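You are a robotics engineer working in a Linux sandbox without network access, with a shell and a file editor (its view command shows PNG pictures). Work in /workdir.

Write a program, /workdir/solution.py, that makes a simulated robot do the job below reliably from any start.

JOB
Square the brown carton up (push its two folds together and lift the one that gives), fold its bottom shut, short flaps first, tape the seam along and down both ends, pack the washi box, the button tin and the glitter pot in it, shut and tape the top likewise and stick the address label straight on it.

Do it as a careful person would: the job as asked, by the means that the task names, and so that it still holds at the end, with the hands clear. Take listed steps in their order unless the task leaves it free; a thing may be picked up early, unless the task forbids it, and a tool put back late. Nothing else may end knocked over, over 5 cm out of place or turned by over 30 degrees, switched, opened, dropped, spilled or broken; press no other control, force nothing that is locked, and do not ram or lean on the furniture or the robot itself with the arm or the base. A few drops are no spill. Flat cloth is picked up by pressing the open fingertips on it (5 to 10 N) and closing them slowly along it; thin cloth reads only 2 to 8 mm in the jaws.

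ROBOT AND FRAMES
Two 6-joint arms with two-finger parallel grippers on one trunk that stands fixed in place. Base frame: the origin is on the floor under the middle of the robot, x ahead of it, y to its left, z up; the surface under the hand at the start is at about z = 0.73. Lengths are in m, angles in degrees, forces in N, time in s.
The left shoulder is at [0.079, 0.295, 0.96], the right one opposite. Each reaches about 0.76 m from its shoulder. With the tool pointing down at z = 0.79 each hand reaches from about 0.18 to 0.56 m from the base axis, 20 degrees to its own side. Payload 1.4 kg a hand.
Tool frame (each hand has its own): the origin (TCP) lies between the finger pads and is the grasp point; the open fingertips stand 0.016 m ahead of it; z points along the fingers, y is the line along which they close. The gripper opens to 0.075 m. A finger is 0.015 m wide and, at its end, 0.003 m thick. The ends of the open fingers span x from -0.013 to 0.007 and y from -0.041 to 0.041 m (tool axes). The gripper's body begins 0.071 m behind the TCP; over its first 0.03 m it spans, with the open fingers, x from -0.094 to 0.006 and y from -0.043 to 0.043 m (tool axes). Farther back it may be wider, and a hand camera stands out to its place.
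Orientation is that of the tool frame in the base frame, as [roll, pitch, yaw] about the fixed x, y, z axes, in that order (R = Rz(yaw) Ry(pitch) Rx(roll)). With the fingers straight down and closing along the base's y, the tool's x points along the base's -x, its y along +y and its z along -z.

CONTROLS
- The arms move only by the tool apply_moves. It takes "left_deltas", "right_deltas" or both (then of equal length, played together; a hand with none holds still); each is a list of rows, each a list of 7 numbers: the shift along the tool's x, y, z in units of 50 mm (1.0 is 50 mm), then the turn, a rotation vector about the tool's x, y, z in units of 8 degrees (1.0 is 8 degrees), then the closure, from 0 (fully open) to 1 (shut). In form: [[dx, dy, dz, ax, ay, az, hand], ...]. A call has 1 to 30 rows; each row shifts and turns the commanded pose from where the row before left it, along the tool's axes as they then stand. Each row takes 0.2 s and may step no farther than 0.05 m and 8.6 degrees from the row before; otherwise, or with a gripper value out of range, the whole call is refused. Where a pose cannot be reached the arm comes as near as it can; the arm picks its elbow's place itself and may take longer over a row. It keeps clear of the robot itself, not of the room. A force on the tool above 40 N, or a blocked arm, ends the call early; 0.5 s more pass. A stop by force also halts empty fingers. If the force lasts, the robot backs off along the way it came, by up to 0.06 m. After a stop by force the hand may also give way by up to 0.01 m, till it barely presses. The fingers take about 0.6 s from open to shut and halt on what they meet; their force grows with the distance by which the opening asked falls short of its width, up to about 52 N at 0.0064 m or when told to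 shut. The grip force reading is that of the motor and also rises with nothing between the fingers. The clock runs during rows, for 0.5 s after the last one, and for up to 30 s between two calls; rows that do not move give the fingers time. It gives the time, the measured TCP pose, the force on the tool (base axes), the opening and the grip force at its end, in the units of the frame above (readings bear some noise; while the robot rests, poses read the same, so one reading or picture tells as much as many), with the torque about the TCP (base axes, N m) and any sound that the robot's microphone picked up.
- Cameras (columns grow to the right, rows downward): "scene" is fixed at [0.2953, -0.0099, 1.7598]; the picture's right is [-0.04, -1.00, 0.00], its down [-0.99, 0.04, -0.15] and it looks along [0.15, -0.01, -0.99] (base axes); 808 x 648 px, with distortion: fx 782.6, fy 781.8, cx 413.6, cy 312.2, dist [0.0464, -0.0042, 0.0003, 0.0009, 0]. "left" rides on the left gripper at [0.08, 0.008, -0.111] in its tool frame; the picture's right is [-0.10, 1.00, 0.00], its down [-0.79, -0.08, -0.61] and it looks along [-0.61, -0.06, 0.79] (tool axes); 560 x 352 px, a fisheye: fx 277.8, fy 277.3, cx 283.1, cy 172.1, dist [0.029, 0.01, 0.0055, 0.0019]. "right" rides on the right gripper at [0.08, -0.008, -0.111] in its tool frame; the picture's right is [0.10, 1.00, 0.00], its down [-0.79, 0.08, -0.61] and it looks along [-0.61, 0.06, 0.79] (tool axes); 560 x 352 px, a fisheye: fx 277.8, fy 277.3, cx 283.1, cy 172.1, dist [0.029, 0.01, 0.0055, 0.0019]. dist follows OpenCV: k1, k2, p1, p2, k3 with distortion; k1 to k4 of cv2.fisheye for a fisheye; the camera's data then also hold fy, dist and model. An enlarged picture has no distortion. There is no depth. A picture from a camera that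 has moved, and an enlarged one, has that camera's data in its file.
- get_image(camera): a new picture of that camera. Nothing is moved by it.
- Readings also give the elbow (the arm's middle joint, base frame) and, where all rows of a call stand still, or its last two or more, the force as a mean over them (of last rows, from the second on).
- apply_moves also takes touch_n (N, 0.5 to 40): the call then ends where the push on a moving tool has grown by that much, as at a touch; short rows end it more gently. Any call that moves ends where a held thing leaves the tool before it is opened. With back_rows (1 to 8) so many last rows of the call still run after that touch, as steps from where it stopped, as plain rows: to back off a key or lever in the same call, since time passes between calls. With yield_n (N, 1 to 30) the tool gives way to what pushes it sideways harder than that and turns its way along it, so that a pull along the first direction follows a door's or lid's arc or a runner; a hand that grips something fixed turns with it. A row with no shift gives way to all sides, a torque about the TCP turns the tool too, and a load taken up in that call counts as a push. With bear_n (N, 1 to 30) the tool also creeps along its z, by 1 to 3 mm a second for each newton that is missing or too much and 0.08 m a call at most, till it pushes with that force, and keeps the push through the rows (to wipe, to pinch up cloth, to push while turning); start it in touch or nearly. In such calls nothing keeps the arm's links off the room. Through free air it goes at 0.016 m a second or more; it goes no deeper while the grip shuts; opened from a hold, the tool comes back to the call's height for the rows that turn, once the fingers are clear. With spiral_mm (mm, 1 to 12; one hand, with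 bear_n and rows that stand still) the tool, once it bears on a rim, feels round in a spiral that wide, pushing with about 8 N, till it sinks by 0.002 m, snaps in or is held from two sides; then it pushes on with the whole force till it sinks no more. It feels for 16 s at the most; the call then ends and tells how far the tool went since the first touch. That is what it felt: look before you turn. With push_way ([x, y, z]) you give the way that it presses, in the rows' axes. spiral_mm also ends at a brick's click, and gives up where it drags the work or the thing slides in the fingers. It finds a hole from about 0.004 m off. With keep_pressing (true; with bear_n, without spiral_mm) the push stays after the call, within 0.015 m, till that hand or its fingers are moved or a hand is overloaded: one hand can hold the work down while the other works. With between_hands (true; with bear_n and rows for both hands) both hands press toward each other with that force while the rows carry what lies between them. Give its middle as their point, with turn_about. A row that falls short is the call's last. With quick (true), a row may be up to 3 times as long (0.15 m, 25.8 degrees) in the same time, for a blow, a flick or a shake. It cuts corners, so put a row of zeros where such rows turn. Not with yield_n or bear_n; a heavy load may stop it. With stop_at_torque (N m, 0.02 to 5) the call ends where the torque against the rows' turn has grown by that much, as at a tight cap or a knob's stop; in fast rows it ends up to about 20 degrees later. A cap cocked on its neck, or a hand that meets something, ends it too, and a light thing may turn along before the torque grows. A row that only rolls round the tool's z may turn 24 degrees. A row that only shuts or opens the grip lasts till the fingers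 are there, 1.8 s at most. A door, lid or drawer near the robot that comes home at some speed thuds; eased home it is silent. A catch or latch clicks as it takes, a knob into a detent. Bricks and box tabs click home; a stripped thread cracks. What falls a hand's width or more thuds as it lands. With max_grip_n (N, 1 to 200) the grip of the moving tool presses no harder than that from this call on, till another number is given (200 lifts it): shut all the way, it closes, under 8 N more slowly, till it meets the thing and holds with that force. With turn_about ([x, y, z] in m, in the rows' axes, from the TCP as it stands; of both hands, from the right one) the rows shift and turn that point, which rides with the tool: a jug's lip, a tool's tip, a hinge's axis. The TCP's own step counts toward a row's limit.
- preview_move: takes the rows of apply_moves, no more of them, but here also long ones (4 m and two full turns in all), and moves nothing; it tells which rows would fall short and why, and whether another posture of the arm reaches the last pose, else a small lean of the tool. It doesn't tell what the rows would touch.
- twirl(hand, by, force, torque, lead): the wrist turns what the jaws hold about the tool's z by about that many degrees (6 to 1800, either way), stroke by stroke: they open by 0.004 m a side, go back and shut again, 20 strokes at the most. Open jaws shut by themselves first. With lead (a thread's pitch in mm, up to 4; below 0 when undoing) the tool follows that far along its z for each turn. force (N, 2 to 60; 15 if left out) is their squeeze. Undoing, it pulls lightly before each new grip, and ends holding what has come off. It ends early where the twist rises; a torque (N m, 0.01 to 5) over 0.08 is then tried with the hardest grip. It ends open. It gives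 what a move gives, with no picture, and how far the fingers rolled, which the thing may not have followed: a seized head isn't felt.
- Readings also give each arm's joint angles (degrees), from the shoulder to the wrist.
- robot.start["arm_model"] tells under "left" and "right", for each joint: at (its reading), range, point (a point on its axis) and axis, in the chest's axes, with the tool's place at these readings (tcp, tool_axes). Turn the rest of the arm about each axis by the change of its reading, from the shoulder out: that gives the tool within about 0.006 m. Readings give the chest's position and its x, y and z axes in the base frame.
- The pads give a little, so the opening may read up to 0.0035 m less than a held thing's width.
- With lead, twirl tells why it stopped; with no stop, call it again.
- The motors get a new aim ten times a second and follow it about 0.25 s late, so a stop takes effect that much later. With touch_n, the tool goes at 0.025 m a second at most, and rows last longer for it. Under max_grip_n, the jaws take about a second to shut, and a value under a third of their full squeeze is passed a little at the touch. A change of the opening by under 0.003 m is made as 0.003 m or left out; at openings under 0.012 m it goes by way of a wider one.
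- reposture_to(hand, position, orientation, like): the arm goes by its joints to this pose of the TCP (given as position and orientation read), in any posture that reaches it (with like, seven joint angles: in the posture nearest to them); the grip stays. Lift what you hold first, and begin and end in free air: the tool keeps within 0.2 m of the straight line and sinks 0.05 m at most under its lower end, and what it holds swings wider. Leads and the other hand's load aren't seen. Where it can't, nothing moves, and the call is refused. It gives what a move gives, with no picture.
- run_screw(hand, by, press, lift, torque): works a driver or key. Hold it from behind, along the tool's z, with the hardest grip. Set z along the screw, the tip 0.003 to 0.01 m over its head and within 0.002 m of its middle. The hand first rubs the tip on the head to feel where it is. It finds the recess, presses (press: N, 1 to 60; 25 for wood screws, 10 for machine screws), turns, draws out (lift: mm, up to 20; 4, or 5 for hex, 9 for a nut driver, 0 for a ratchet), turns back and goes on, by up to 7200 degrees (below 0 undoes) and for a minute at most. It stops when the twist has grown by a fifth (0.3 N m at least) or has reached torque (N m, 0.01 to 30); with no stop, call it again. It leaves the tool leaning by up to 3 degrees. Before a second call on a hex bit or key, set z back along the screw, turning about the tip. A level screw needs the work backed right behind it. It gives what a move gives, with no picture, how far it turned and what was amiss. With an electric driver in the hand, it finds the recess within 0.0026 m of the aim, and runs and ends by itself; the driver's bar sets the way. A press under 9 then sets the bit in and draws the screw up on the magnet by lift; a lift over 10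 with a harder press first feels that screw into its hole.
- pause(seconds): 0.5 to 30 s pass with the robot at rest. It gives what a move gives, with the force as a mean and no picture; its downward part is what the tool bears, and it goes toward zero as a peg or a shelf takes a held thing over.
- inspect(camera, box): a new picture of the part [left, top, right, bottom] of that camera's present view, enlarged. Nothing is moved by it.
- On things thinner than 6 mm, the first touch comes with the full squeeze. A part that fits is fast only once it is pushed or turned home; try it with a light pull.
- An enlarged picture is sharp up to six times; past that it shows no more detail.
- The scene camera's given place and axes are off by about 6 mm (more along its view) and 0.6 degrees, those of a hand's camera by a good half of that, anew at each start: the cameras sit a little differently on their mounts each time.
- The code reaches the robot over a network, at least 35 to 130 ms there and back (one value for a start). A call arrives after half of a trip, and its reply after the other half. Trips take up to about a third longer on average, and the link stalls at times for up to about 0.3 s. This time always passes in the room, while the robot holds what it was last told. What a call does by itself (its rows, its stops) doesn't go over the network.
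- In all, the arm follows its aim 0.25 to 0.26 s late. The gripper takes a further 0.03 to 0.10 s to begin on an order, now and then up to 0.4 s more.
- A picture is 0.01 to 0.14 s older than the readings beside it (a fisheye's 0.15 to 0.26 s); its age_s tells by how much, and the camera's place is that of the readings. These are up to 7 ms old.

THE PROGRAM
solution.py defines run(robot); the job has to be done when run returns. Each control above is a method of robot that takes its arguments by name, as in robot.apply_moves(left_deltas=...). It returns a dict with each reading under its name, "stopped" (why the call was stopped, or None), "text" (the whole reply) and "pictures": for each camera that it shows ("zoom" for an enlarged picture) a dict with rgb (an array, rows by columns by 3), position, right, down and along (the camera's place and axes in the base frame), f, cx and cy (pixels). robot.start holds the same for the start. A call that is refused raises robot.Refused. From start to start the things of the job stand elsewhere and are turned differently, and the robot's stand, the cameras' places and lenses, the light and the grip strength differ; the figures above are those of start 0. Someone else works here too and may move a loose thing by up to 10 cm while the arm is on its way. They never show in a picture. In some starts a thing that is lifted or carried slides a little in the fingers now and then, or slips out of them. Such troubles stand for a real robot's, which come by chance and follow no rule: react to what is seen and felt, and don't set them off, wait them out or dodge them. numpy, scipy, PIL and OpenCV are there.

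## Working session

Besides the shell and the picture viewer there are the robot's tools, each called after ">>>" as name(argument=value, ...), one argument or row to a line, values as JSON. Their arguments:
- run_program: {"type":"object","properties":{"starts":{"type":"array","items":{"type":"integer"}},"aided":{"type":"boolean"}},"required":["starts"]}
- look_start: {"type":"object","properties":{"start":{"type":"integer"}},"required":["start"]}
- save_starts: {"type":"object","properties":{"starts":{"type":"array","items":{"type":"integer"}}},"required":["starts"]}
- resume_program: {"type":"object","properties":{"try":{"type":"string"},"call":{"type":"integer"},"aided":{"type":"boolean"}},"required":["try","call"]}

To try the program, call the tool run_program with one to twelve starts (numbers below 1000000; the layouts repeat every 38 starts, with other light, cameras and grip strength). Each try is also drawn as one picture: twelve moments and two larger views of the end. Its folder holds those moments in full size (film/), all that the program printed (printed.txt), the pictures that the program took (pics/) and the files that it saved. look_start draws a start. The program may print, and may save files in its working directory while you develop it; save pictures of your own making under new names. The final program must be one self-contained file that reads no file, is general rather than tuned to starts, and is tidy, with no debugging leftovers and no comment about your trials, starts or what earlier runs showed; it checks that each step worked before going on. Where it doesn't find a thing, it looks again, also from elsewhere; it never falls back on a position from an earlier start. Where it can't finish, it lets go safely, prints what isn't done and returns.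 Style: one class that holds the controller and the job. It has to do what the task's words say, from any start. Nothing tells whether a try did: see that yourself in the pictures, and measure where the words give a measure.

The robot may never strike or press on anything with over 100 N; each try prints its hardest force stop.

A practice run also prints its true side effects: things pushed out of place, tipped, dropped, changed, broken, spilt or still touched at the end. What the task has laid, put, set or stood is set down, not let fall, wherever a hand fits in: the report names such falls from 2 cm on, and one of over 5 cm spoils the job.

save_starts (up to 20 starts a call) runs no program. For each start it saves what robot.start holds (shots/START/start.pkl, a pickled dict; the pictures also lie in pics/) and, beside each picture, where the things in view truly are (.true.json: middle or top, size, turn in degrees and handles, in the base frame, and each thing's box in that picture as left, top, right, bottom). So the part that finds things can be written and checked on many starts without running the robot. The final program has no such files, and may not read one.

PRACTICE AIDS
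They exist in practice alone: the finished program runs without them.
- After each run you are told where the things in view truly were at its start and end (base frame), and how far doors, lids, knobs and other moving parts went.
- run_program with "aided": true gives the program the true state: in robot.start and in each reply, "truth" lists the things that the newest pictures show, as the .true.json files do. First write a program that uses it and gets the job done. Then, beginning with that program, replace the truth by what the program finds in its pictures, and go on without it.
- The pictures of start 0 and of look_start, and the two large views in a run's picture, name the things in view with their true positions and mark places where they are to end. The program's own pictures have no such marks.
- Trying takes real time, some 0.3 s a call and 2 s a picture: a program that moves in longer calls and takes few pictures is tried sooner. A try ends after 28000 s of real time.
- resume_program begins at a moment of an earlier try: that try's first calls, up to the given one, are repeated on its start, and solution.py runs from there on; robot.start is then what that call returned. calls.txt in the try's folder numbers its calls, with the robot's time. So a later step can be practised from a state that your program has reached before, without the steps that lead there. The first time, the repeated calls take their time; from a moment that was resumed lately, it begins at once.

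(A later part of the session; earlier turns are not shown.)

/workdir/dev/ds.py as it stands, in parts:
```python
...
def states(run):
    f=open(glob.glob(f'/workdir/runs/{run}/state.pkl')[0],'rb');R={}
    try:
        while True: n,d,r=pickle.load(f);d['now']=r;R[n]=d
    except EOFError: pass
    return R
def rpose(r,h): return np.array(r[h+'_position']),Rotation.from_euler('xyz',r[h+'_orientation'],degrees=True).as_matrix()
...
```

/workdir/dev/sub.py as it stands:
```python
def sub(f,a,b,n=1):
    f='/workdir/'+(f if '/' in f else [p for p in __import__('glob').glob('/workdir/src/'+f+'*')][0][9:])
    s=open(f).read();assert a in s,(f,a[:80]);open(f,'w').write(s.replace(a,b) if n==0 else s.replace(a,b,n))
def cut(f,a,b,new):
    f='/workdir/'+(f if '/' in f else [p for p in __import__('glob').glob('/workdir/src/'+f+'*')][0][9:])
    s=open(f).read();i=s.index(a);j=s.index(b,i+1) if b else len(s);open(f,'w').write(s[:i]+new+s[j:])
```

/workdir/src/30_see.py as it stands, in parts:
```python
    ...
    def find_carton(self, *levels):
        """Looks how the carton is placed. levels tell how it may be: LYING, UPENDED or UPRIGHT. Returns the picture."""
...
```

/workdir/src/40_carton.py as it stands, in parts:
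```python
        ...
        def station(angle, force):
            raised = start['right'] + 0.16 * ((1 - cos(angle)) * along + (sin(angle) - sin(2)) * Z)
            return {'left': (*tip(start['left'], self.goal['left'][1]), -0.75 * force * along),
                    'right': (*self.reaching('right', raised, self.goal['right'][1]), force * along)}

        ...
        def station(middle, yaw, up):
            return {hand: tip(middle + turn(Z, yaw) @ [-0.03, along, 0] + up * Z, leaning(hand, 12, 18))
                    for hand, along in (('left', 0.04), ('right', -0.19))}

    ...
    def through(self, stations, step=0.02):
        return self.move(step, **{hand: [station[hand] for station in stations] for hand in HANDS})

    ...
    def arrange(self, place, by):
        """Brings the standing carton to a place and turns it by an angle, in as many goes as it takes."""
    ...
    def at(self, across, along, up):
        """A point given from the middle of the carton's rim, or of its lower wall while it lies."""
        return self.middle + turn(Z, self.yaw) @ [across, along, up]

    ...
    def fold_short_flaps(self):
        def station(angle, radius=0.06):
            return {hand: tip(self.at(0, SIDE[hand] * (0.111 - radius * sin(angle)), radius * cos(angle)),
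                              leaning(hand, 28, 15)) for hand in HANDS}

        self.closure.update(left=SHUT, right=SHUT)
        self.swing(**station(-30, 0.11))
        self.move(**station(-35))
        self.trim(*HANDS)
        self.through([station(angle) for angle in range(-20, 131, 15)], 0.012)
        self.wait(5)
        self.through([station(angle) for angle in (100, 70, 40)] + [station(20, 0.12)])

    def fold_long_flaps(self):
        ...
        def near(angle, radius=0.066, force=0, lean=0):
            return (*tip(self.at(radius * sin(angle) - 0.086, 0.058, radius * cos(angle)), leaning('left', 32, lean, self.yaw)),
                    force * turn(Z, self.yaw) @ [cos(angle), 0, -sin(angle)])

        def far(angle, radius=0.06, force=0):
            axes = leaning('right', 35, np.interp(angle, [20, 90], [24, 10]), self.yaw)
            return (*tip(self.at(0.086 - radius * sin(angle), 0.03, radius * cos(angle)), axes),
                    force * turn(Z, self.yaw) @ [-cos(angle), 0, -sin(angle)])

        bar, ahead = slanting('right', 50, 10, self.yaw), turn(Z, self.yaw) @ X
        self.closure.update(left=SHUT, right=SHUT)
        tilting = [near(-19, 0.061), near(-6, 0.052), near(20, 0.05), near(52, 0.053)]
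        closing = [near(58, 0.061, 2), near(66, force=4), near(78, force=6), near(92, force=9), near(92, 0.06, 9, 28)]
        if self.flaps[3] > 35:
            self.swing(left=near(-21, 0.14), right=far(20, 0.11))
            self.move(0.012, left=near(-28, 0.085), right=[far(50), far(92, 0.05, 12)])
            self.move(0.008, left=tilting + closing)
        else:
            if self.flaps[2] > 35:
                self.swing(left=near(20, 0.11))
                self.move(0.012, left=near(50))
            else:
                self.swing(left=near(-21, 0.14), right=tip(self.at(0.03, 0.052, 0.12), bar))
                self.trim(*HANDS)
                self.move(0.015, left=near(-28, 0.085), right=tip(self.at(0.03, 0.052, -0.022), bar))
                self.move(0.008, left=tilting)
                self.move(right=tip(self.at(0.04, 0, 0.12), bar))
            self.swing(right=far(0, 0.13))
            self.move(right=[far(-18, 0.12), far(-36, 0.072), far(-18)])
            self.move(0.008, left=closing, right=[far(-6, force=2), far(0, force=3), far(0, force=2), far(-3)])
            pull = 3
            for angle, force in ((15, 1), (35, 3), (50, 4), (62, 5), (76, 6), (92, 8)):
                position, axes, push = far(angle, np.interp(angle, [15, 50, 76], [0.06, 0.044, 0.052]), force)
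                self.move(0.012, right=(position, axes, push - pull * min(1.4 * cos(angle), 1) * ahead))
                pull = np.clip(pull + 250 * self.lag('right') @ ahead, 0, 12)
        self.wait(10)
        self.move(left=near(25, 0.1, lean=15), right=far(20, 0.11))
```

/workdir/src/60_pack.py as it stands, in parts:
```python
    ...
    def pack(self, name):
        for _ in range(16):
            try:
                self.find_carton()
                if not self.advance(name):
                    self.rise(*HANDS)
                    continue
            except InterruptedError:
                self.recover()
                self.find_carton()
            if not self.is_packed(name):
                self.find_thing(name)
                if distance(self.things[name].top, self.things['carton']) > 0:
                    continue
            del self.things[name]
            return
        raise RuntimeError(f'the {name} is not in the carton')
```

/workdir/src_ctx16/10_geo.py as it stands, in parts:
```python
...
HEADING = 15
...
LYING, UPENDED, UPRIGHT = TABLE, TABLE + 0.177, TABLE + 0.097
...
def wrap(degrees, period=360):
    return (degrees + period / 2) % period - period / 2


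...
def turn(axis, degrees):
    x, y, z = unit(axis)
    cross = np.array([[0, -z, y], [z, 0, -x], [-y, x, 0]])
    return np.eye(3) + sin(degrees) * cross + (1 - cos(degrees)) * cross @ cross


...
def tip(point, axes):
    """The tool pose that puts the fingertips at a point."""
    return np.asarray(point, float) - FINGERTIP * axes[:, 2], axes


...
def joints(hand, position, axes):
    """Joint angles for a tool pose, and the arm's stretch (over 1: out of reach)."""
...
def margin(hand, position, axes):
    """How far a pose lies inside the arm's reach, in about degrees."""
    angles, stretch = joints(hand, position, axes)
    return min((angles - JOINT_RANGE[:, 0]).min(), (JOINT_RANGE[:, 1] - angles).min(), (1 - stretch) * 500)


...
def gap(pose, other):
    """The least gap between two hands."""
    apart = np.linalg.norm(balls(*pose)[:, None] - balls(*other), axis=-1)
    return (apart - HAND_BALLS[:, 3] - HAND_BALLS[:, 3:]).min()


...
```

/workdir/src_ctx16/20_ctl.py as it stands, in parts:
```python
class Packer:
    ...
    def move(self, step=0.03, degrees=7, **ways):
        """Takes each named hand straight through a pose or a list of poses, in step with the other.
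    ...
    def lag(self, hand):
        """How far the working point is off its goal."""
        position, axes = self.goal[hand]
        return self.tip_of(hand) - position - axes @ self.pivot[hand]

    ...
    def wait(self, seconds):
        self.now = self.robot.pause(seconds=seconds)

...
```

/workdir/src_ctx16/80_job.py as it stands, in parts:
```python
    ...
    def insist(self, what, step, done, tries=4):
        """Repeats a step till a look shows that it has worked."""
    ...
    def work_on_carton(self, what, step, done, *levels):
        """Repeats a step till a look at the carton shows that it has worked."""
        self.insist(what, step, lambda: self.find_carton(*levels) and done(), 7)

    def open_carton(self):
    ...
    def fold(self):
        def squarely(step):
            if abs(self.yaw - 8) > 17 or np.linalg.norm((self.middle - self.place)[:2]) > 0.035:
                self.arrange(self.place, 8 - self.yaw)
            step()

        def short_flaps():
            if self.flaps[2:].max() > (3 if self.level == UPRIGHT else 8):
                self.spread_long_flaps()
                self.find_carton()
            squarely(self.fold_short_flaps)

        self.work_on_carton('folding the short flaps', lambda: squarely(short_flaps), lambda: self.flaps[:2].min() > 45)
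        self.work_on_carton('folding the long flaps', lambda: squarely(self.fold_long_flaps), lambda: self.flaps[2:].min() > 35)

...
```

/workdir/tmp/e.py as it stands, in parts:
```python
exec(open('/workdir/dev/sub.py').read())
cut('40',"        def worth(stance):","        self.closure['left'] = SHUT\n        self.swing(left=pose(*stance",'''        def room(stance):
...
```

```bash
cd /workdir && export OMP_NUM_THREADS=1; python3 - <<'E'
exec(open('dev/sub.py').read())
sub('40',"""        self.through([station(angle) for angle in range(-20, 131, 15)], 0.012)
        self.wait(5)
""","""        self.through([station(angle) for angle in range(-20, 41, 15)], 0.012)
        if (self.lag('left') - self.lag('right')) @ turn(Z, self.yaw) @ Y > 0.05:
            self.through([station(-35), station(-30, 0.11)])
            raise InterruptedError('the short flaps are jammed')
        self.through([station(angle) for angle in range(55, 131, 15)], 0.012)
        self.wait(5)
""")
sub('40',"""        tilting = [near(-19, 0.061), near(-6, 0.052), near(20, 0.05), near(52, 0.053)]
        closing = [near(58, 0.061, 2), near(66, force=4), near(78, force=6), near(92, force=9), near(92, 0.06, 9, 28)]
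""","")
sub('40',"""        def far(angle, radius=0.06, force=0):""","""        def tilting():
            return [near(-19, 0.061), near(-6, 0.052), near(20, 0.05), near(56, 0.056)]

        def closing():
            return [near(60, 0.062, 2), near(68, force=4), near(78, force=6), near(92, force=9), near(92, 0.06, 9, 28)]

        def far(angle, radius=0.06, force=0):""")
sub('40',"left=tilting + closing)","left=tilting() + closing())")
sub('40',"left=closing, right","left=closing(), right")
sub('40',"""                self.move(0.015, left=near(-28, 0.085), right=tip(self.at(0.03, 0.052, -0.022), bar))
                self.move(0.008, left=tilting)
                self.move(right=tip(self.at(0.04, 0, 0.12), bar))
""","""                self.move(0.015, left=near(-28, 0.085), right=tip(self.at(0.034, 0.052, -0.022), bar))
                self.middle = self.middle + max(self.lag('right') @ ahead, 0) * (self.level == UPENDED) * ahead
                self.move(0.008, left=tilting(), right=[(*self.goal['right'], -force * ahead) for force in (0, 0, 1, 2)])
                self.move(right=(*tip(self.at(0.04, 0, 0.12), bar), 0 * Z))
""")
sub('80',"""        self.insist(what, step, lambda: self.find_carton(*levels) and done(), 7)
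""","""        if not done():
            self.insist(what, step, lambda: self.find_carton(*levels) and done(), 7)
""")
sub('80',"if self.flaps[2:].max() > (3 if self.level == UPRIGHT else 8):","if self.flaps[2:].max() > next(limits, -4):")
sub('80',"""        self.work_on_carton('folding the short flaps'""","""        limits = iter([1 if self.level == UPRIGHT else 5])
        self.work_on_carton('folding the short flaps'""")
sub('80',"""            self.find_carton()
            self.arrange(self.place, wrap(HEADING - self.yaw, 180))
            self.track =""","""            self.find_carton()
            self.fold()
            self.arrange(self.place, wrap(HEADING - self.yaw, 180))
            self.track =""")
E
for s in 79 104 106 109 110 111 99; do echo == $s; dev/sm 105_start$s "^ (trouble|taped|LABEL|packed|draw)" 90 | tr '\n' ';' | sed 's/1\.0/1/g'; echo; done; dev/sm 105_start104 "hand out|label" 200 | tail -12
```

```text
== 79
 taped True [1, 1, 0.64] 0; taped True [1, 1, 1] 0; packed button tin True; packed glitter pot True; draw near washi box left [680 244 764] -46; drawn [658 213 764] -33; packed washi box True; taped True [1, 1, 0.32] 0; taped False [0.61] 0; taped True [1, 1, 0.62] 0; LABEL (([2, 0]), (-2.1)) 0.78 true [5 -5 6] -1.6 0; LABEL (([1, -1]), (-0.4)) 0.78 true [4 -6 6] -0.6 1; LABEL (([-67, -26]), (-0.0)) 0.92 true [-64 -28 -5] -0.4 0;
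== 104
 trouble squaring the carton stopped in row 4 (left hand): the force on the tool passed it; taped True [1, 1, 1] 0; taped True [1, 1, 1] 0; packed button tin True; packed glitter pot True; draw near washi box left [661 100 764] 70; drawn [632 110 764] 63; draw near washi box left [632 110 764] 63; drawn [612 118 764] 78; draw near washi box left [612 118 764] 78; drawn [590 116 764] -89; packed washi box True; taped True [1, 1, 0.66] 0; taped True [1, 1, 1] 0; LABEL (([1, 9]), (1.2)) 0.75 true [4 12 6] 0.9 1; LABEL (([-1, 4]), (1.3)) 0.69 true [1 7 5] 0.9 0; trouble sticking the label on a pose was out of reach; LABEL (([-71, -1]), (-2.3)) 0.9 true [-69 -1 -5] -1.9 0;
== 106
 taped True [1, 1, 1] 0; taped True [1, 1, 1] 0; packed button tin True; packed glitter pot True; draw near washi box left [629 299 764] -72; drawn [614 289 764] -61; draw near washi box left [614 289 764] -61; drawn [602 280 764] -61; packed washi box True; taped True [1, 1, 1] 0; taped True [1, 1, 1] 0;
== 109
 taped True [1, 1, 1] 0; taped True [1, 1, 1] 0; packed button tin True; packed glitter pot True; draw near washi box left [673 282 764] -64; drawn [653 264 764] -48; packed washi box True; taped True [1, 1, 1] 0; taped True [1, 1, 1] 0; LABEL (([-2, 0]), (-3.9)) 0.59 true [4 -4 6] -3.6 3; LABEL (([-2, 1]), (-3.7)) 0.57 true [4 -5 6] -2.6 0; LABEL (([-1, -2]), (-0.3)) 0.56 true [4 -7 6] 0.4 0; LABEL (([-71, -24]), (-2.9)) 0.9 true [-67 -27 -5] -1.9 0;
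== 110
 trouble taping the roller did not get over the edge; taped False [0.52] 0; taped True [1, 1, 1] 0; taped True [1, 1, 1] 0; packed button tin True; packed glitter pot True; draw near washi box left [618 159 764] -94; drawn [592 153 764] -73; packed washi box True; trouble folding the short flaps stopped in row 18 (right hand): the force on the tool pas; trouble folding the short flaps stopped in row 16 (left hand): the force on the tool pass; trouble folding the short flaps stopped in row 16 (left hand): the force on the tool pass; trouble folding the short flaps stopped in row 16 (left hand): the force on the tool pass; trouble folding the short flaps stopped in row 17 (left hand): the force on the tool pass; trouble folding the short flaps stopped in row 16 (left hand): the force on the tool pass; trouble folding the short flaps stopped in row 16 (left hand): the force on the tool pass;
== 111
 taped True [1, 1, 1] 0; taped True [1, 1, 1] 0; packed button tin True; packed glitter pot True; draw near washi box left [662 214 764] -88; drawn [619 208 764] -73; packed washi box True; trouble folding the short flaps stopped in row 14 (left hand): the force on the tool pass; trouble folding the short flaps stopped in row 14 (left hand): the force on the tool pass; trouble folding the short flaps stopped in row 14 (left hand): the force on the tool pass; trouble folding the short flaps stopped in row 15 (left hand): the force on the tool pass; trouble folding the short flaps stopped in row 15 (left hand): the force on the tool pass; trouble folding the short flaps stopped in row 15 (left hand): the force on the tool pass; trouble folding the short flaps stopped in row 15 (left hand): the force on the tool pass;
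== 99
 taped True [1, 1, 1] 0; taped True [1, 1, 1] 0; packed glitter pot True; packed button tin False; packed button tin False; packed button tin False; packed button tin False; packed button tin False; packed button tin False; packed button tin False; packed button tin False; packed button tin False; packed button tin False; packed button tin False; packed button tin False; packed button tin False; packed button tin False; packed button tin False; packed button tin False;
 label [465 155] 74 0.71 err [2 0 0] -0.2
 label plan right -70 0 20 -1 [454 -320] [365. -1. 0.]
 label [465 155] 74 0.71 err [2 0 0] -0.4
722 1359 lay_label:mo r [407 -354 894] e [-1 0 -1] [0 1 0] F [-1 -1 2] o 0 m 22 
723 1360 lay_label:tr r [409 -355 894] e [1 -1 -1] [0 0 0] F [0 0 3] o 0 m 22 
724 1362 lay_label:mo r [412 -370 855] e [2 2 11] [2 -2 0] F [-3 2 9] o 0 m 25 
726 1363 lay_label:mo r [409 -377 855] e [2 4 11] [1 -2 2] F [3 3 4] o 0 m 25 
730 1370 lay_label:tr l [418 -289 869] e [0 -1 -6] [0 0 0] F [4 -8 1] o 0 m 24 
731 1372 lay_label:mo l [424 -291 833] e [6 -3 -2] [-2 -1 0] F [1 -2 9] o 0 m 32 
732 1374 lay_label:gr r [409 -375 856] e [1 6 12] [2 -3 2] F [-1 2 0] o 11 m 25 right hand out of reach, approached as far as the arm can:row 1 (row 1: the arm can't take that pose from this posture; 
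733 1375 lay_label:gr r [409 -375 856] e [0 0 0] [0 0 0] F [-1 2 -1] o 11 m 25 
 trouble sticking the label on a pose was out of reach
```

```bash
cd /workdir && grep -h "out of reach" runs/105_start104/log.txt | cut -c120-700; grep -l "hand out" runs/0[89]*/log.txt runs/1*/log.txt; cat > tmp/v.py <<'E'
exec(open('/workdir/dev/ds.py').read())
S=states('105_start104')
for n in (724,726,731):
    s=S[n];print(n,joints('right',*s['aim']['right']),margin('right',*s['aim']['right']),s['now']['right_joint angles'],gap(rpose(s['now'],'left'),rpose(s['now'],'right')))
E
python3 tmp/v.py
```

```text
ached as far as the arm can:row 1 (row 1: the arm can't take that pose from this posture; short by 0.0 m and 3.0 degre

runs/081_start22/log.txt
runs/085_start5/log.txt
runs/086_start1/log.txt
runs/087_start18/log.txt
runs/087_start26/log.txt
runs/089_start7/log.txt
runs/090_start15/log.txt
runs/091_start15/log.txt
runs/091_start9/log.txt
runs/105_start104/log.txt
724 (array([-39.666,  26.493, 150.388, -54.859,  30.81 ,  31.414]), np.float64(0.3701379880699021)) 24.61224128941805 [-39.7, 25.9, 0.0, 150.4, -56.6, 29.4, 34.9] 0.6070020460224033
726 (array([-41.187,  26.424, 150.4  , -54.558,  30.546,  31.138]), np.float64(0.37003733180602927)) 24.599801773216768 [-41.1, 26.0, 0.0, 150.3, -56.2, 28.4, 33.6] 0.6130955151691795
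731 (array([-41.187,  26.424, 150.4  , -54.558,  30.546,  31.138]), np.float64(0.37003733180602927)) 24.599801773216768 [-41.2, 26.0, 0.0, 150.3, -56.1, 28.3, 33.4] 0.04924840846127132
```

```bash
cd /workdir && grep "hand out" runs/0[89]*/log.txt | sed 's/  */ /g; s/runs.//; s/.log.txt//; s/hand out of reach, approached as far as the arm can//; s/the arm can.t take that pose from this posture/POSTURE/' | awk '{h=$4} (h=="r" && /right :/) || (h=="l" && /left :/)' | cut -c1-230 | awk -F: '{c[$1]++; if(c[$1]<3) print}'; sed -n 1,13p dev/wrap.py | cut -c1-330
```

```text
081_start22:406 821 draw_near:tr l [ 431 -399 941] e [ 6 -20 153] [-24 -12 0] F [-2 -1 4] o 0 m -6 stopped in row 3 (left hand): the force on the tool passed its limit at 49 N (the readings are from after the stop); the commanded 
081_start22:432 878 travel:sw l [ 501 -274 992] e [59 88 23] [17 -6 2] F [-2 3 1] o 0 m 6 left :row 16 (row 16: the arm is stretched; short by 0.033 m and 4.0 degrees)
085_start5:150 262 spread_lo:th l [ 378 -255 990] e [ -2 -23 -27] [-4 -2 -2] F [-4 9 2] o 0 m 4 left :row 2 (row 2: the arm would meet the other arm; short by 0.009 m and 1.0 degrees)
085_start5:151 263 recover:li l [ 378 -254 991] e [ 1 1 -99] [6 6 0] F [ 2 -4 5] o 0 m 5 left :row 1 (row 1: the arm would meet the other arm; short by 0.02 m and 1.0 degrees) right hand out of reach, approached as far as the arm 
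086_start1:111 140 recover:li l [ 301 286 1156] e [21 -3 16] [ 1 1 -2] F [ 0 0 -5] o 0 m 4 left :row 4 (row 4: joint 4 at its end (1 is at the shoulder); short by 0.024 m and 0.0 degrees)
087_start18:431 858 slide:th l [ 494 -335 755] e [ 84 -296 -44] [-25 -23 17] F [ 6 -1 3] o 0 m 62 stopped in row 6 (left hand): the arm was blocked (hand on something outside); the commanded pose is now the measured one left :row 
087_start26:379 725 set_down:gr r [ 448 -268 763] e [ 2 8 12] [4 0 0] F [-1 0 1] o 64 m 41 right :row 1 (row 1: POSTURE; short by 0.0 m and 3.0 degre
089_start7:207 317 fold_shor:sw r [ 453 -372 1010] e [ -2 -13 8] [ 1 0 -3] F [-5 2 -2] o 0 m 3 right :row 14 (row 14: joint 4 at its end (1 is at the shoulder); short by 0.01 m and 2.0 degrees
090_start15:409 759 recover:li r [ 434 -145 1102] e [ -2 -5 -12] [-3 2 0] F [-5 -1 -5] o 0 m 2 right :row 4 (row 4: joint 4 at its end (1 is at the shoulder); short by 0.007 m and 0.0 degrees)
090_start15:482 921 recover:li l [ 270 293 1131] e [-10 4 -9] [0 4 1] F [-1 0 -3] o 75 m 4 left :row 4 (row 4: joint 4 at its end (1 is at the shoulder); short by 0.004 m and 0.0 degrees)
091_start15:610 1108 slide:sw l [ 220 -460 847] e [59 14 27] [ 6 -6 1] F [-2 9 3] o 0 m 2 left :row 25 (row 25: the arm would meet the robot's body; short by 0.026 m and 3.0 degrees)
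091_start15:611 1109 recover:li l [ 221 -459 862] e [ 1 1 -85] [1 0 0] F [ 4 -10 -1] o 0 m 2 left :row 1 (row 1: the arm would meet the other arm; short by 0.005 m and 0.0 degrees)
091_start9:119 200 stand_up:gr r [ 553 -168 965] e [11 1 22] [ 1 -5 -1] F [-8 -3 -3] o 37 m 4 right :row 1 (row 1: POSTURE; short by 0.0 m and 4.0 degre

# ---------------------------------------------------------------- dev
import pickle, glob, copy
np.set_printoptions(precision=3,suppress=True,linewidth=220)
Gun.__reduce__=Block.__reduce__=lambda g:(tuple,(list(g),))
class Proxy:
    def __init__(s,robot,dev): s._r=robot;s._d=dev;s.start=robot.start;s.Refused=robot.Refused
    def __getattr__(s,k):
        f=getattr(s._r,k)
        def call(**kw):
            r=f(**kw);s._d.n+=1;s._d.after(k,kw,r);s._d.save();return r
        return call
SKIP={'robot','now','f','sf','n','start'}
```

```bash
cd /workdir && ls && wc -l src/*.py && cat src/20_ctl.py
```

```text
__pycache__
data
dev
pics
runs
shots
solution.py
src
src_ctx16
src_ctx9
start0
tmp
  219 src/10_geo.py
   70 src/15_vis.py
  297 src/16_fit.py
  141 src/20_ctl.py
  132 src/30_see.py
  301 src/40_carton.py
  192 src/50_tape.py
  215 src/60_pack.py
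  124 src/70_label.py
  146 src/80_job.py
 1837 total


class Packer:
    """Drives both arms through the job. A move that is stopped raises InterruptedError,
    and a step that cannot be finished RuntimeError."""

    def __init__(self, robot):
        self.robot = robot
        self.now = robot.start
        self.aim = {hand: self.pose(hand) for hand in HANDS}
        self.closure = {hand: OPEN for hand in HANDS}
        self.goal = dict(self.aim)
        self.sag = {hand: (np.zeros(3), np.eye(3)) for hand in HANDS}
        self.push = {hand: np.zeros(3) for hand in HANDS}
        self.pivot = {hand: FINGERTIP * Z for hand in HANDS}
        self.load = {hand: (np.zeros(3), np.zeros(3)) for hand in HANDS}
        self.hold = self.gun_home = None
        self.things, self.wood, self.taken_from = {}, {}, {}
        self.eye_error = np.zeros(3)
        self.track = self.steer = 0

    # Moving

    def pose(self, hand):
        axes = Rotation.from_euler('xyz', self.now[hand + '_orientation'], degrees=True).as_matrix()
        return np.array(self.now[hand + '_position'], float), axes

    def tip_of(self, hand):
        position, axes = self.pose(hand)
        return position + axes @ self.pivot[hand]

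    def reaching(self, hand, point, axes):
        """The pose that puts the hand's working point at a point."""
        return point - axes @ self.pivot[hand], axes

    def play(self, poses, **limits):
        count = max(map(len, poses.values()), default=0)
        for first in range(0, count, 30):
            deltas = {}
            for hand, way in poses.items():
                rows = deltas[hand + '_deltas'] = []
                for position, axes in way[first:first + 30]:
                    at, facing = self.aim[hand]
                    rows.append([*(facing.T @ (position - at) / 0.05).tolist(),
                                 *(turn_vector(facing.T @ axes) / 8).tolist(), float(self.closure[hand])])
                    self.aim[hand] = position, axes
            self.now = self.robot.apply_moves(**deltas, **limits)
            if self.now['stopped'] or any(' hand out' in key for key in self.now):
                for hand in poses:
                    self.aim[hand] = self.goal[hand] = self.pose(hand)
                raise InterruptedError(self.now['stopped'] or 'a pose was out of reach')

    def move(self, step=0.03, degrees=7, **ways):
        """Takes each named hand straight through a pose or a list of poses, in step with the other.

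        A pose may carry a third item, the force with which the hand pushes from there on."""
        ways = {hand: way if isinstance(way, list) else [way] for hand, way in ways.items()}
        poses = {hand: [self.aim[hand]] for hand in ways}
        for index in range(max(map(len, ways.values()), default=0)):
            legs = {}
            for hand, way in ways.items():
                position, axes, *push = way[min(index, len(way) - 1)]
                self.push[hand] = push[0] if push else self.push[hand]
                self.goal[hand] = position, axes = eased(hand, position, axes, self.pivot[hand])
                droop, twist = self.sag[hand]
                position, axes = eased(hand, position + droop, twist @ axes, self.pivot[hand])
                position, axes = pushing(hand, position, axes, [(self.pivot[hand], self.push[hand]), self.load[hand]])
                at, facing = poses[hand][-1]
                legs[hand] = at, facing, position - at, turn_vector(facing.T @ axes)
            count = max(1, *(int(np.ceil(max(np.linalg.norm(shift) / step, np.linalg.norm(roll) / degrees) - 1e-6))
                             for _, _, shift, roll in legs.values()))
            for hand, (at, facing, shift, roll) in legs.items():
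                poses[hand] += [(at + part * shift, facing @ Rotation.from_rotvec(part * roll, degrees=True).as_matrix())
                                for part in np.arange(1, count + 1) / count]
        self.play({hand: way[1:] for hand, way in poses.items()})

    def swing(self, **goals):
        """Takes each named hand to a pose by its joints, through free air."""
        ends = {}
        for hand, goal in goals.items():
            self.sag[hand], self.push[hand] = (np.zeros(3), np.eye(3)), np.zeros(3)
            self.goal[hand] = eased(hand, *goal[:2], self.pivot[hand])
            end = pushing(hand, *self.goal[hand], [self.load[hand]])
            ends[hand] = np.clip(joints(hand, *self.aim[hand])[0], *JOINT_RANGE.T), joints(hand, *end)[0]
        for count in range(1, 200):
            poses = {hand: [self.aim[hand]] + swept(hand, *ends[hand], count) for hand in ends}
            if all(np.linalg.norm(p[0] - q[0]) < 0.045 and np.linalg.norm(turn_vector(p[1].T @ q[1])) < 8.3
                   for way in poses.values() for p, q in zip(way, way[1:])):
                break
        self.play({hand: way[1:] for hand, way in poses.items()})

    def shift(self, step=0.03, **shifts):
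        self.move(step, **{hand: (self.goal[hand][0] + by, self.goal[hand][1]) for hand, by in shifts.items()})

    def lift(self, height, *hands):
        """Ends the hands' push and raises them."""
        self.push.update({hand: np.zeros(3) for hand in hands})
        self.shift(**{hand: height * Z for hand in hands})

    def lag(self, hand):
        """How far the working point is off its goal."""
        position, axes = self.goal[hand]
        return self.tip_of(hand) - position - axes @ self.pivot[hand]

    def trim(self, *hands):
        """Measures how far the soft arms hang off their goal in free air, and allows for it from here on."""
        for hand in hands:
            (position, axes), (wanted, facing), (droop, twist) = self.pose(hand), self.goal[hand], self.sag[hand]
            self.sag[hand] = droop + 0.8 * (wanted - position), twist @ Rotation.from_rotvec(
                0.8 * turn_vector(facing @ axes.T), degrees=True).as_matrix()
        self.move(**{hand: self.goal[hand] for hand in hands})

    def grip(self, force=200, **closures):
        """Works the fingers. Where that is stopped, they do not stay closed on anything."""
        wider = {hand: min(closure, self.closure[hand]) for hand, closure in closures.items()}
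        self.closure.update(closures)
        try:
            self.play({hand: [self.aim[hand]] for hand in closures}, max_grip_n=force)
        except InterruptedError:
            self.closure.update(wider)
            self.play({hand: [self.aim[hand]] for hand in closures})
            raise

    def wait(self, seconds):
        self.now = self.robot.pause(seconds=seconds)

    def park(self, *hands):
        """Takes the hands up and aside, out of the scene camera's view."""
        away = {hand: PARKED[hand] for hand in hands or HANDS if not self.parked(hand)}
        if away:
            self.swing(**away)

    def parked(self, hand):
        return np.linalg.norm(self.goal[hand][0] - PARKED[hand][0]) < 0.001

    def realign(self):
        """Gives the parked hands their pose outright: after a stop it is only roughly known where they aim."""
        for hand, (position, axes) in PARKED.items():
            self.now = self.robot.reposture_to(hand=hand, position=position.tolist(), like=list(self.now[hand + '_joint angles']),
                                               orientation=Rotation.from_matrix(axes).as_euler('xyz', degrees=True).tolist())
            self.aim[hand] = position, axes
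```

```bash
cd /workdir && cat src/70_label.py src/80_job.py && cat dev/mk2.sh tmp/full.py
```

```text
    # The label

    def pinch(self, middle, yaw, way, tilt, shift):
        """The pose that holds a label by its free end, which points toward yaw - 90, shifted in the label's axes."""
        frame = turn(Z, yaw)
        axes = frame @ turn(Y, -way.slope * np.sign(way.side)) @ turn(X, -tilt) @ turn(Z, way.side) @ axes_from(Y, way.flip * X)
        return tip(middle + frame @ (shift + [0.018 * sin(way.side), -0.041 - 0.007 * abs(sin(way.side)), 0]), axes)

    def peeling(self, way):
        """Poses above the label's free end, before it, on it, and on the way off the feeder."""
        back = -0.04 * turn(Z, 0.7 * way.side) @ Y
        return [self.pinch(*self.label, way, way.tilt, shift) for shift in (
            back + 0.09 * Z, back, 0 * Z, 0.02 * Z - 0.004 * Y, 0.05 * Z - 0.012 * Y, 0.1 * Z - 0.02 * Y)]

    def laying(self, middle, yaw, way):
        """Poses that lower the drooping label till its far half lies flat."""
        way = way._replace(slope=6 * (abs(way.side) > 45))
        return [self.pinch(middle, yaw, way, tilt, back * Y + up * Z) for back, up, tilt in (
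            (0.02, 0.11, 15), (0.018, 0.06, 15), (0.012, 0.04, 20), (0.005, 0.022, 28), (0, 0.009, 33))]

    def plan_laying(self, way, place):
        """Cost, yaw and side of the seam of the best way to lay the label on the carton at a place, and the pinning hand's roll."""
        other, choices = HANDS[way.hand == 'left'], [(np.inf,)]
        for yaw, flap in product(self.yaw + np.arange(0, 360, 10), (np.sign(way.side),) if abs(way.side) > 25 else (1, -1)):
            middle = np.r_[place[:2], UPRIGHT] + flap * LABEL_OFFSET * turn(Z, yaw) @ X
            poses = self.laying(middle, yaw, way)
            reach = min(margin(way.hand, *pose) for pose in poses[::2])
            if reach > 9 and SIDE[way.hand] * poses[-1][1][1, 2] < -0.3 and clearance(*poses[-1], self.others('carton')) > 0.02:
                room, roll = max((gap(poses[-1], pressing(other, middle + 0.035 * turn(Z, yaw) @ Y, roll)), roll) for roll in (-70, 0, 70))
                if room > 0.01:
                    choices.append((abs(wrap(yaw - self.yaw, 180)) / 10 - min(reach, 25) / 2, yaw, flap, roll))
        return min(choices)

    def plan_label(self):
        """The way in which to pinch the label, the carton's place meanwhile, and how to lay the label there."""
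        takes = []
        for way in map(Pinch._make, product(HANDS, range(-100, 101, 10), (0, 8, 16), range(0, 71, 10), (1, -1))):
            if abs(way.side) < 25 or way.flip == np.sign(way.side):
                reach = min(margin(way.hand, *pose) for pose in self.peeling(way)[1:4])
                if reach > 3:
                    steep = np.interp(way.tilt, [0, 18, 50, 70], [18, 0, 32, 120])
                    takes.append((0.4 * abs(way.side) + steep + 2 * way.slope - 2 * min(reach, 12), way))
        for (_, way), y in product(sorted(takes), (self.place[1], -0.25, -0.32, -0.38)):
            place = np.array([self.place[0], y, TABLE])
            blocks = Block(place + WALL * Z, 0, (0.3, 0.3, WALL)), self.things['leaflet'], self.things['wall']
            if min(clearance(*pose, blocks) for pose in self.peeling(way)[1:3]) > 0.015:
                cost, *laying = self.plan_laying(way, place)
                if laying:
                    return way, place, laying
        raise RuntimeError('the label is out of reach')

    def peel_label(self, way):
        poses = self.peeling(way)
        self.closure[way.hand] = 0.47
        self.travel(way.hand, *poses[0])
        self.move(0.02, **{way.hand: poses[1]})
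        self.trim(way.hand)
        self.trim(way.hand)
        self.move(0.008, **{way.hand: poses[2]})
        self.grip(**{way.hand: SHUT})
        self.move(0.008, **{way.hand: poses[3:]})

    def lay_label(self, way, yaw, flap, roll):
        """Lays the label on a long flap, straightens it, pins it with the other hand and lets go."""
        hand, other, yaw = way.hand, HANDS[way.hand == 'left'], yaw + wrap(self.yaw - yaw, 180)
        frame = turn(Z, yaw)
        middle = self.middle + 0.004 * Z + flap * LABEL_OFFSET * frame @ X
        poses = self.laying(middle, yaw, way)
        self.travel(hand, *poses[0])
        self.move(0.015, **{hand: poses[1]})
        self.trim(hand)
        self.move(0.008, **{hand: poses[2:]})
        for _ in range(3):
            seen, turned = fit_label(self.look(middle, 0.3), [middle], yaw) or (middle, yaw)
            if abs(turned - yaw) < 2 and np.linalg.norm(seen - middle) < 0.006:
                break
            position, axes = self.goal[hand]
            back = turn(Z, yaw - turned)
            self.move(0.008, 3, **{hand: (middle + back @ (position - seen), back @ axes)})
        position, axes = pressing(other, middle + 0.035 * frame @ Y, roll)
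        self.closure[other] = SHUT
        self.travel(other, position + 0.04 * Z, axes)
        self.trim(other)
        self.move(0.008, **{other: [(position, axes), (position, axes, -12 * Z)]})
        self.grip(**{hand: 0.85})
        self.shift(0.008, **{hand: frame @ turn(Z, way.side / 2) @ [0, -0.04, 0.012]})
        self.shift(**{hand: frame @ turn(Z, way.side) @ [0, -0.03, 0.08]})
        self.park(hand)
        self.press_label(other, middle, frame, roll)

    def press_label(self, hand, middle, frame, roll):
        """Dabs the label down all over, from its pinned end on."""
        self.lift(0.014, hand)
        dabs = []
        for row, along in enumerate(np.linspace(0.046, -0.046, 6)):
            for across in np.array([-0.024, 0, 0.024]) * (-1) ** row:
                position, axes = pressing(hand, middle + frame @ [across, along, 0], roll)
                dabs += [(position + up * Z, axes, -force * Z) for up, force in ((0.014, 0), (0, 12), (0, 12), (0.014, 0))]
        self.move(0.012, **{hand: dabs})
        self.lift(0.08, hand)

    def labelled(self):
        """Whether the label lies on the carton."""
        self.find_carton()
        for camera in self.views(self.middle):
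            seen = fit_label(camera, [self.at(flap * LABEL_OFFSET, 0, 0.004) for flap in (1, -1)], self.yaw)
            if seen and abs(seen[1] - self.yaw) > 8:
                print('The label lies askew.')
            if seen:
                return True
        return False

    def stick_label(self):
        def attempt():
            self.find_label()
            way, place, (yaw, *laying) = self.plan_label()
            for spot in (self.place, place):
                self.arrange(spot, wrap(yaw - self.yaw, 180))
            self.find_label()
            self.peel_label(way)
            self.lay_label(way, yaw, *laying)

        self.insist('sticking the label on', attempt, self.labelled, 3)

    # The job

    def recover(self):
        """Draws the hands back after a stop, and puts down what they still carry."""
        for height in (0.06, 0.04, 0.02, 0):
            self.sag = {hand: (np.zeros(3), np.eye(3)) for hand in HANDS}
            try:
                self.lift(height, *(hand for hand in HANDS if not self.parked(hand)))
                if self.hold is not None and self.now['right_opening'] > 0.01:
                    self.swing(right=self.gun_grasp(self.gun_rest, self.hold, 0.1))
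                    self.lay_gun(self.gun_rest)
                self.hold, self.pivot['right'], self.load['right'] = None, FINGERTIP * Z, (0 * Z, 0 * Z)
                for hand, (position, axes) in list(self.taken_from.items()):
                    if self.now[hand + '_opening'] > 0.01:
                        self.travel(hand, position + 0.06 * Z, axes)
                        self.set_down(hand, (position, axes))
                self.taken_from.clear()
                self.rise(*HANDS)
                self.park()
                return self.realign()
            except (InterruptedError, self.robot.Refused):
                continue

    def insist(self, what, step, done, tries=4):
        """Repeats a step till a look shows that it has worked."""
        for _ in range(tries):
            try:
                step()
            except InterruptedError:
                self.recover()
            if done():
                return
        raise RuntimeError(f'{what} did not work')

    def find_goods(self):
        """Looks where the feeder and the goods that are not yet packed are."""
        self.find_label()
        for name in GOODS.keys() & self.things.keys():
            self.find_thing(name)

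    def prepare(self):
        """Looks the table over, chooses the work place and clears the tape gun from it."""
        self.survey()
        self.gun = self.gun_rest = gun_at(np.clip(self.edge + 0.07, 0.3, 0.4), -0.65, 24)
        self.label = np.array([self.edge + 0.27, 0.2, LABEL_HEIGHT]), 0
        self.find_label()
        mat = feeder_parts(*self.label)[0]
        self.things.update({name: Block(mat.top + size[2] * Z, 0, size) for name, size in GOODS.items()},
                           carton=Block(np.array([self.edge + 0.18, -0.24, TABLE]), 0, (0, 0, 0)))
        self.find_carton(LYING)
        self.calibrate()
        self.find_goods()
        nearest = min(self.things[name].top[1] - np.hypot(*self.things[name].size[:2]) / 2 for name in (*GOODS, 'feeder'))
        front = np.array([self.edge, np.clip(nearest - 0.19, -0.21, -0.15), TABLE])
        self.place = np.r_[np.clip(min(max(self.edge + 0.15, 0.435), self.edge + distance(front, self.things['leaflet']) - 0.2), 0.405, 0.47), front[1:]]
        self.bring_gun(self.gun_rest)

    def work_on_carton(self, what, step, done, *levels):
        """Repeats a step till a look at the carton shows that it has worked."""
        if not done():
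            self.insist(what, step, lambda: self.find_carton(*levels) and done(), 7)

    def open_carton(self):
        def attempt():
            for _ in range(3):
                if self.shear < 20 and (np.linalg.norm(self.middle - place) > 0.025 or abs(self.yaw) > 10):
                    self.slide_flat(place)
                    self.find_carton()
            self.square_up(next(gaps))

        place = np.r_[min(max(self.edge + 0.08, 0.415), self.place[0]), self.place[1:]]
        gaps = iter((0.018, 0.027, 0.014, 0.033) * 2)
        self.find_carton()
        self.work_on_carton('squaring the carton', attempt, lambda: self.shear > 75)
        self.work_on_carton('standing the carton up', self.stand_up, lambda: self.level == UPENDED, LYING, UPENDED)

    def fold(self):
        def squarely(step):
            if abs(self.yaw - 8) > 17 or np.linalg.norm((self.middle - self.place)[:2]) > 0.035:
                self.arrange(self.place, 8 - self.yaw)
            step()

        def short_flaps():
            if self.flaps[2:].max() > next(limits, -4):
                self.spread_long_flaps()
                self.find_carton()
            squarely(self.fold_short_flaps)

        limits = iter([1 if self.level == UPRIGHT else 5])
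        self.work_on_carton('folding the short flaps', lambda: squarely(short_flaps), lambda: self.flaps[:2].min() > 45)
        self.work_on_carton('folding the long flaps', lambda: squarely(self.fold_long_flaps), lambda: self.flaps[2:].min() > 35)

    def tape(self):
        """Tapes the seam from each end in turn. Where the tape does not take, the roller is run a little to either side."""
        def attempt():
            self.bring_gun(self.gun_rest)
            self.find_carton()
            self.fold()
            self.arrange(self.place, wrap(HEADING - self.yaw, 180))
            self.track = track + next(asides)
            self.tape_half()

        for by in (0, -180):
            self.arrange(self.place, wrap(HEADING - self.yaw, 180) + by)
            track, asides = self.track, iter((0, 0, 0.012, -0.012, 0, 0.024, -0.024, 0))
            self.insist('taping', attempt, self.half_taped, 8)

    def close_bottom(self):
        self.fold()
        self.tape()

    def turn_carton_over(self):
        self.arrange(self.place, wrap(HEADING - self.yaw, 180))
        self.work_on_carton('turning the carton over', lambda: self.turn_over(np.array([self.place[0], -0.34, TABLE])),
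                            lambda: self.flaps.max() < 45, UPENDED, UPRIGHT)
        self.level = UPRIGHT

    def pack_goods(self):
        """Packs the goods in their order, but those within reach before one that lies behind them."""
        while rest := [name for name in GOODS if name in self.things]:
            self.find_goods()
            self.pack(next((name for name in rest if self.best_reach(name, self.things[name])[0] > 0), rest[-1]))

    def close_top(self):
        self.find_carton()
        self.arrange(self.place, wrap(HEADING - self.yaw, 180))
        self.fold()
        self.tape()

    def put_gun_back(self):
        self.find_carton()
        self.arrange(self.place, 0)
        self.bring_gun(self.gun_home)

    def work(self):
        steps = [self.prepare, self.open_carton, self.close_bottom, self.turn_carton_over, self.pack_goods, self.close_top,
                 self.stick_label, self.put_gun_back]
        try:
            while steps:
                steps[0]()
                steps.pop(0)
            self.park()
        except (RuntimeError, InterruptedError, self.robot.Refused) as trouble:
            print(f'Stopped because {trouble}. Not done:', ', '.join(step.__name__.replace('_', ' ') for step in steps))
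            self.recover()
#!/bin/bash
cd /workdir; cat src/[1-8]*.py dev/wrap.py - > solution.py; python3 dev/dry2.py
def run(robot):
    b=Dev(robot);b.go(*b.onward('prepare'))
```

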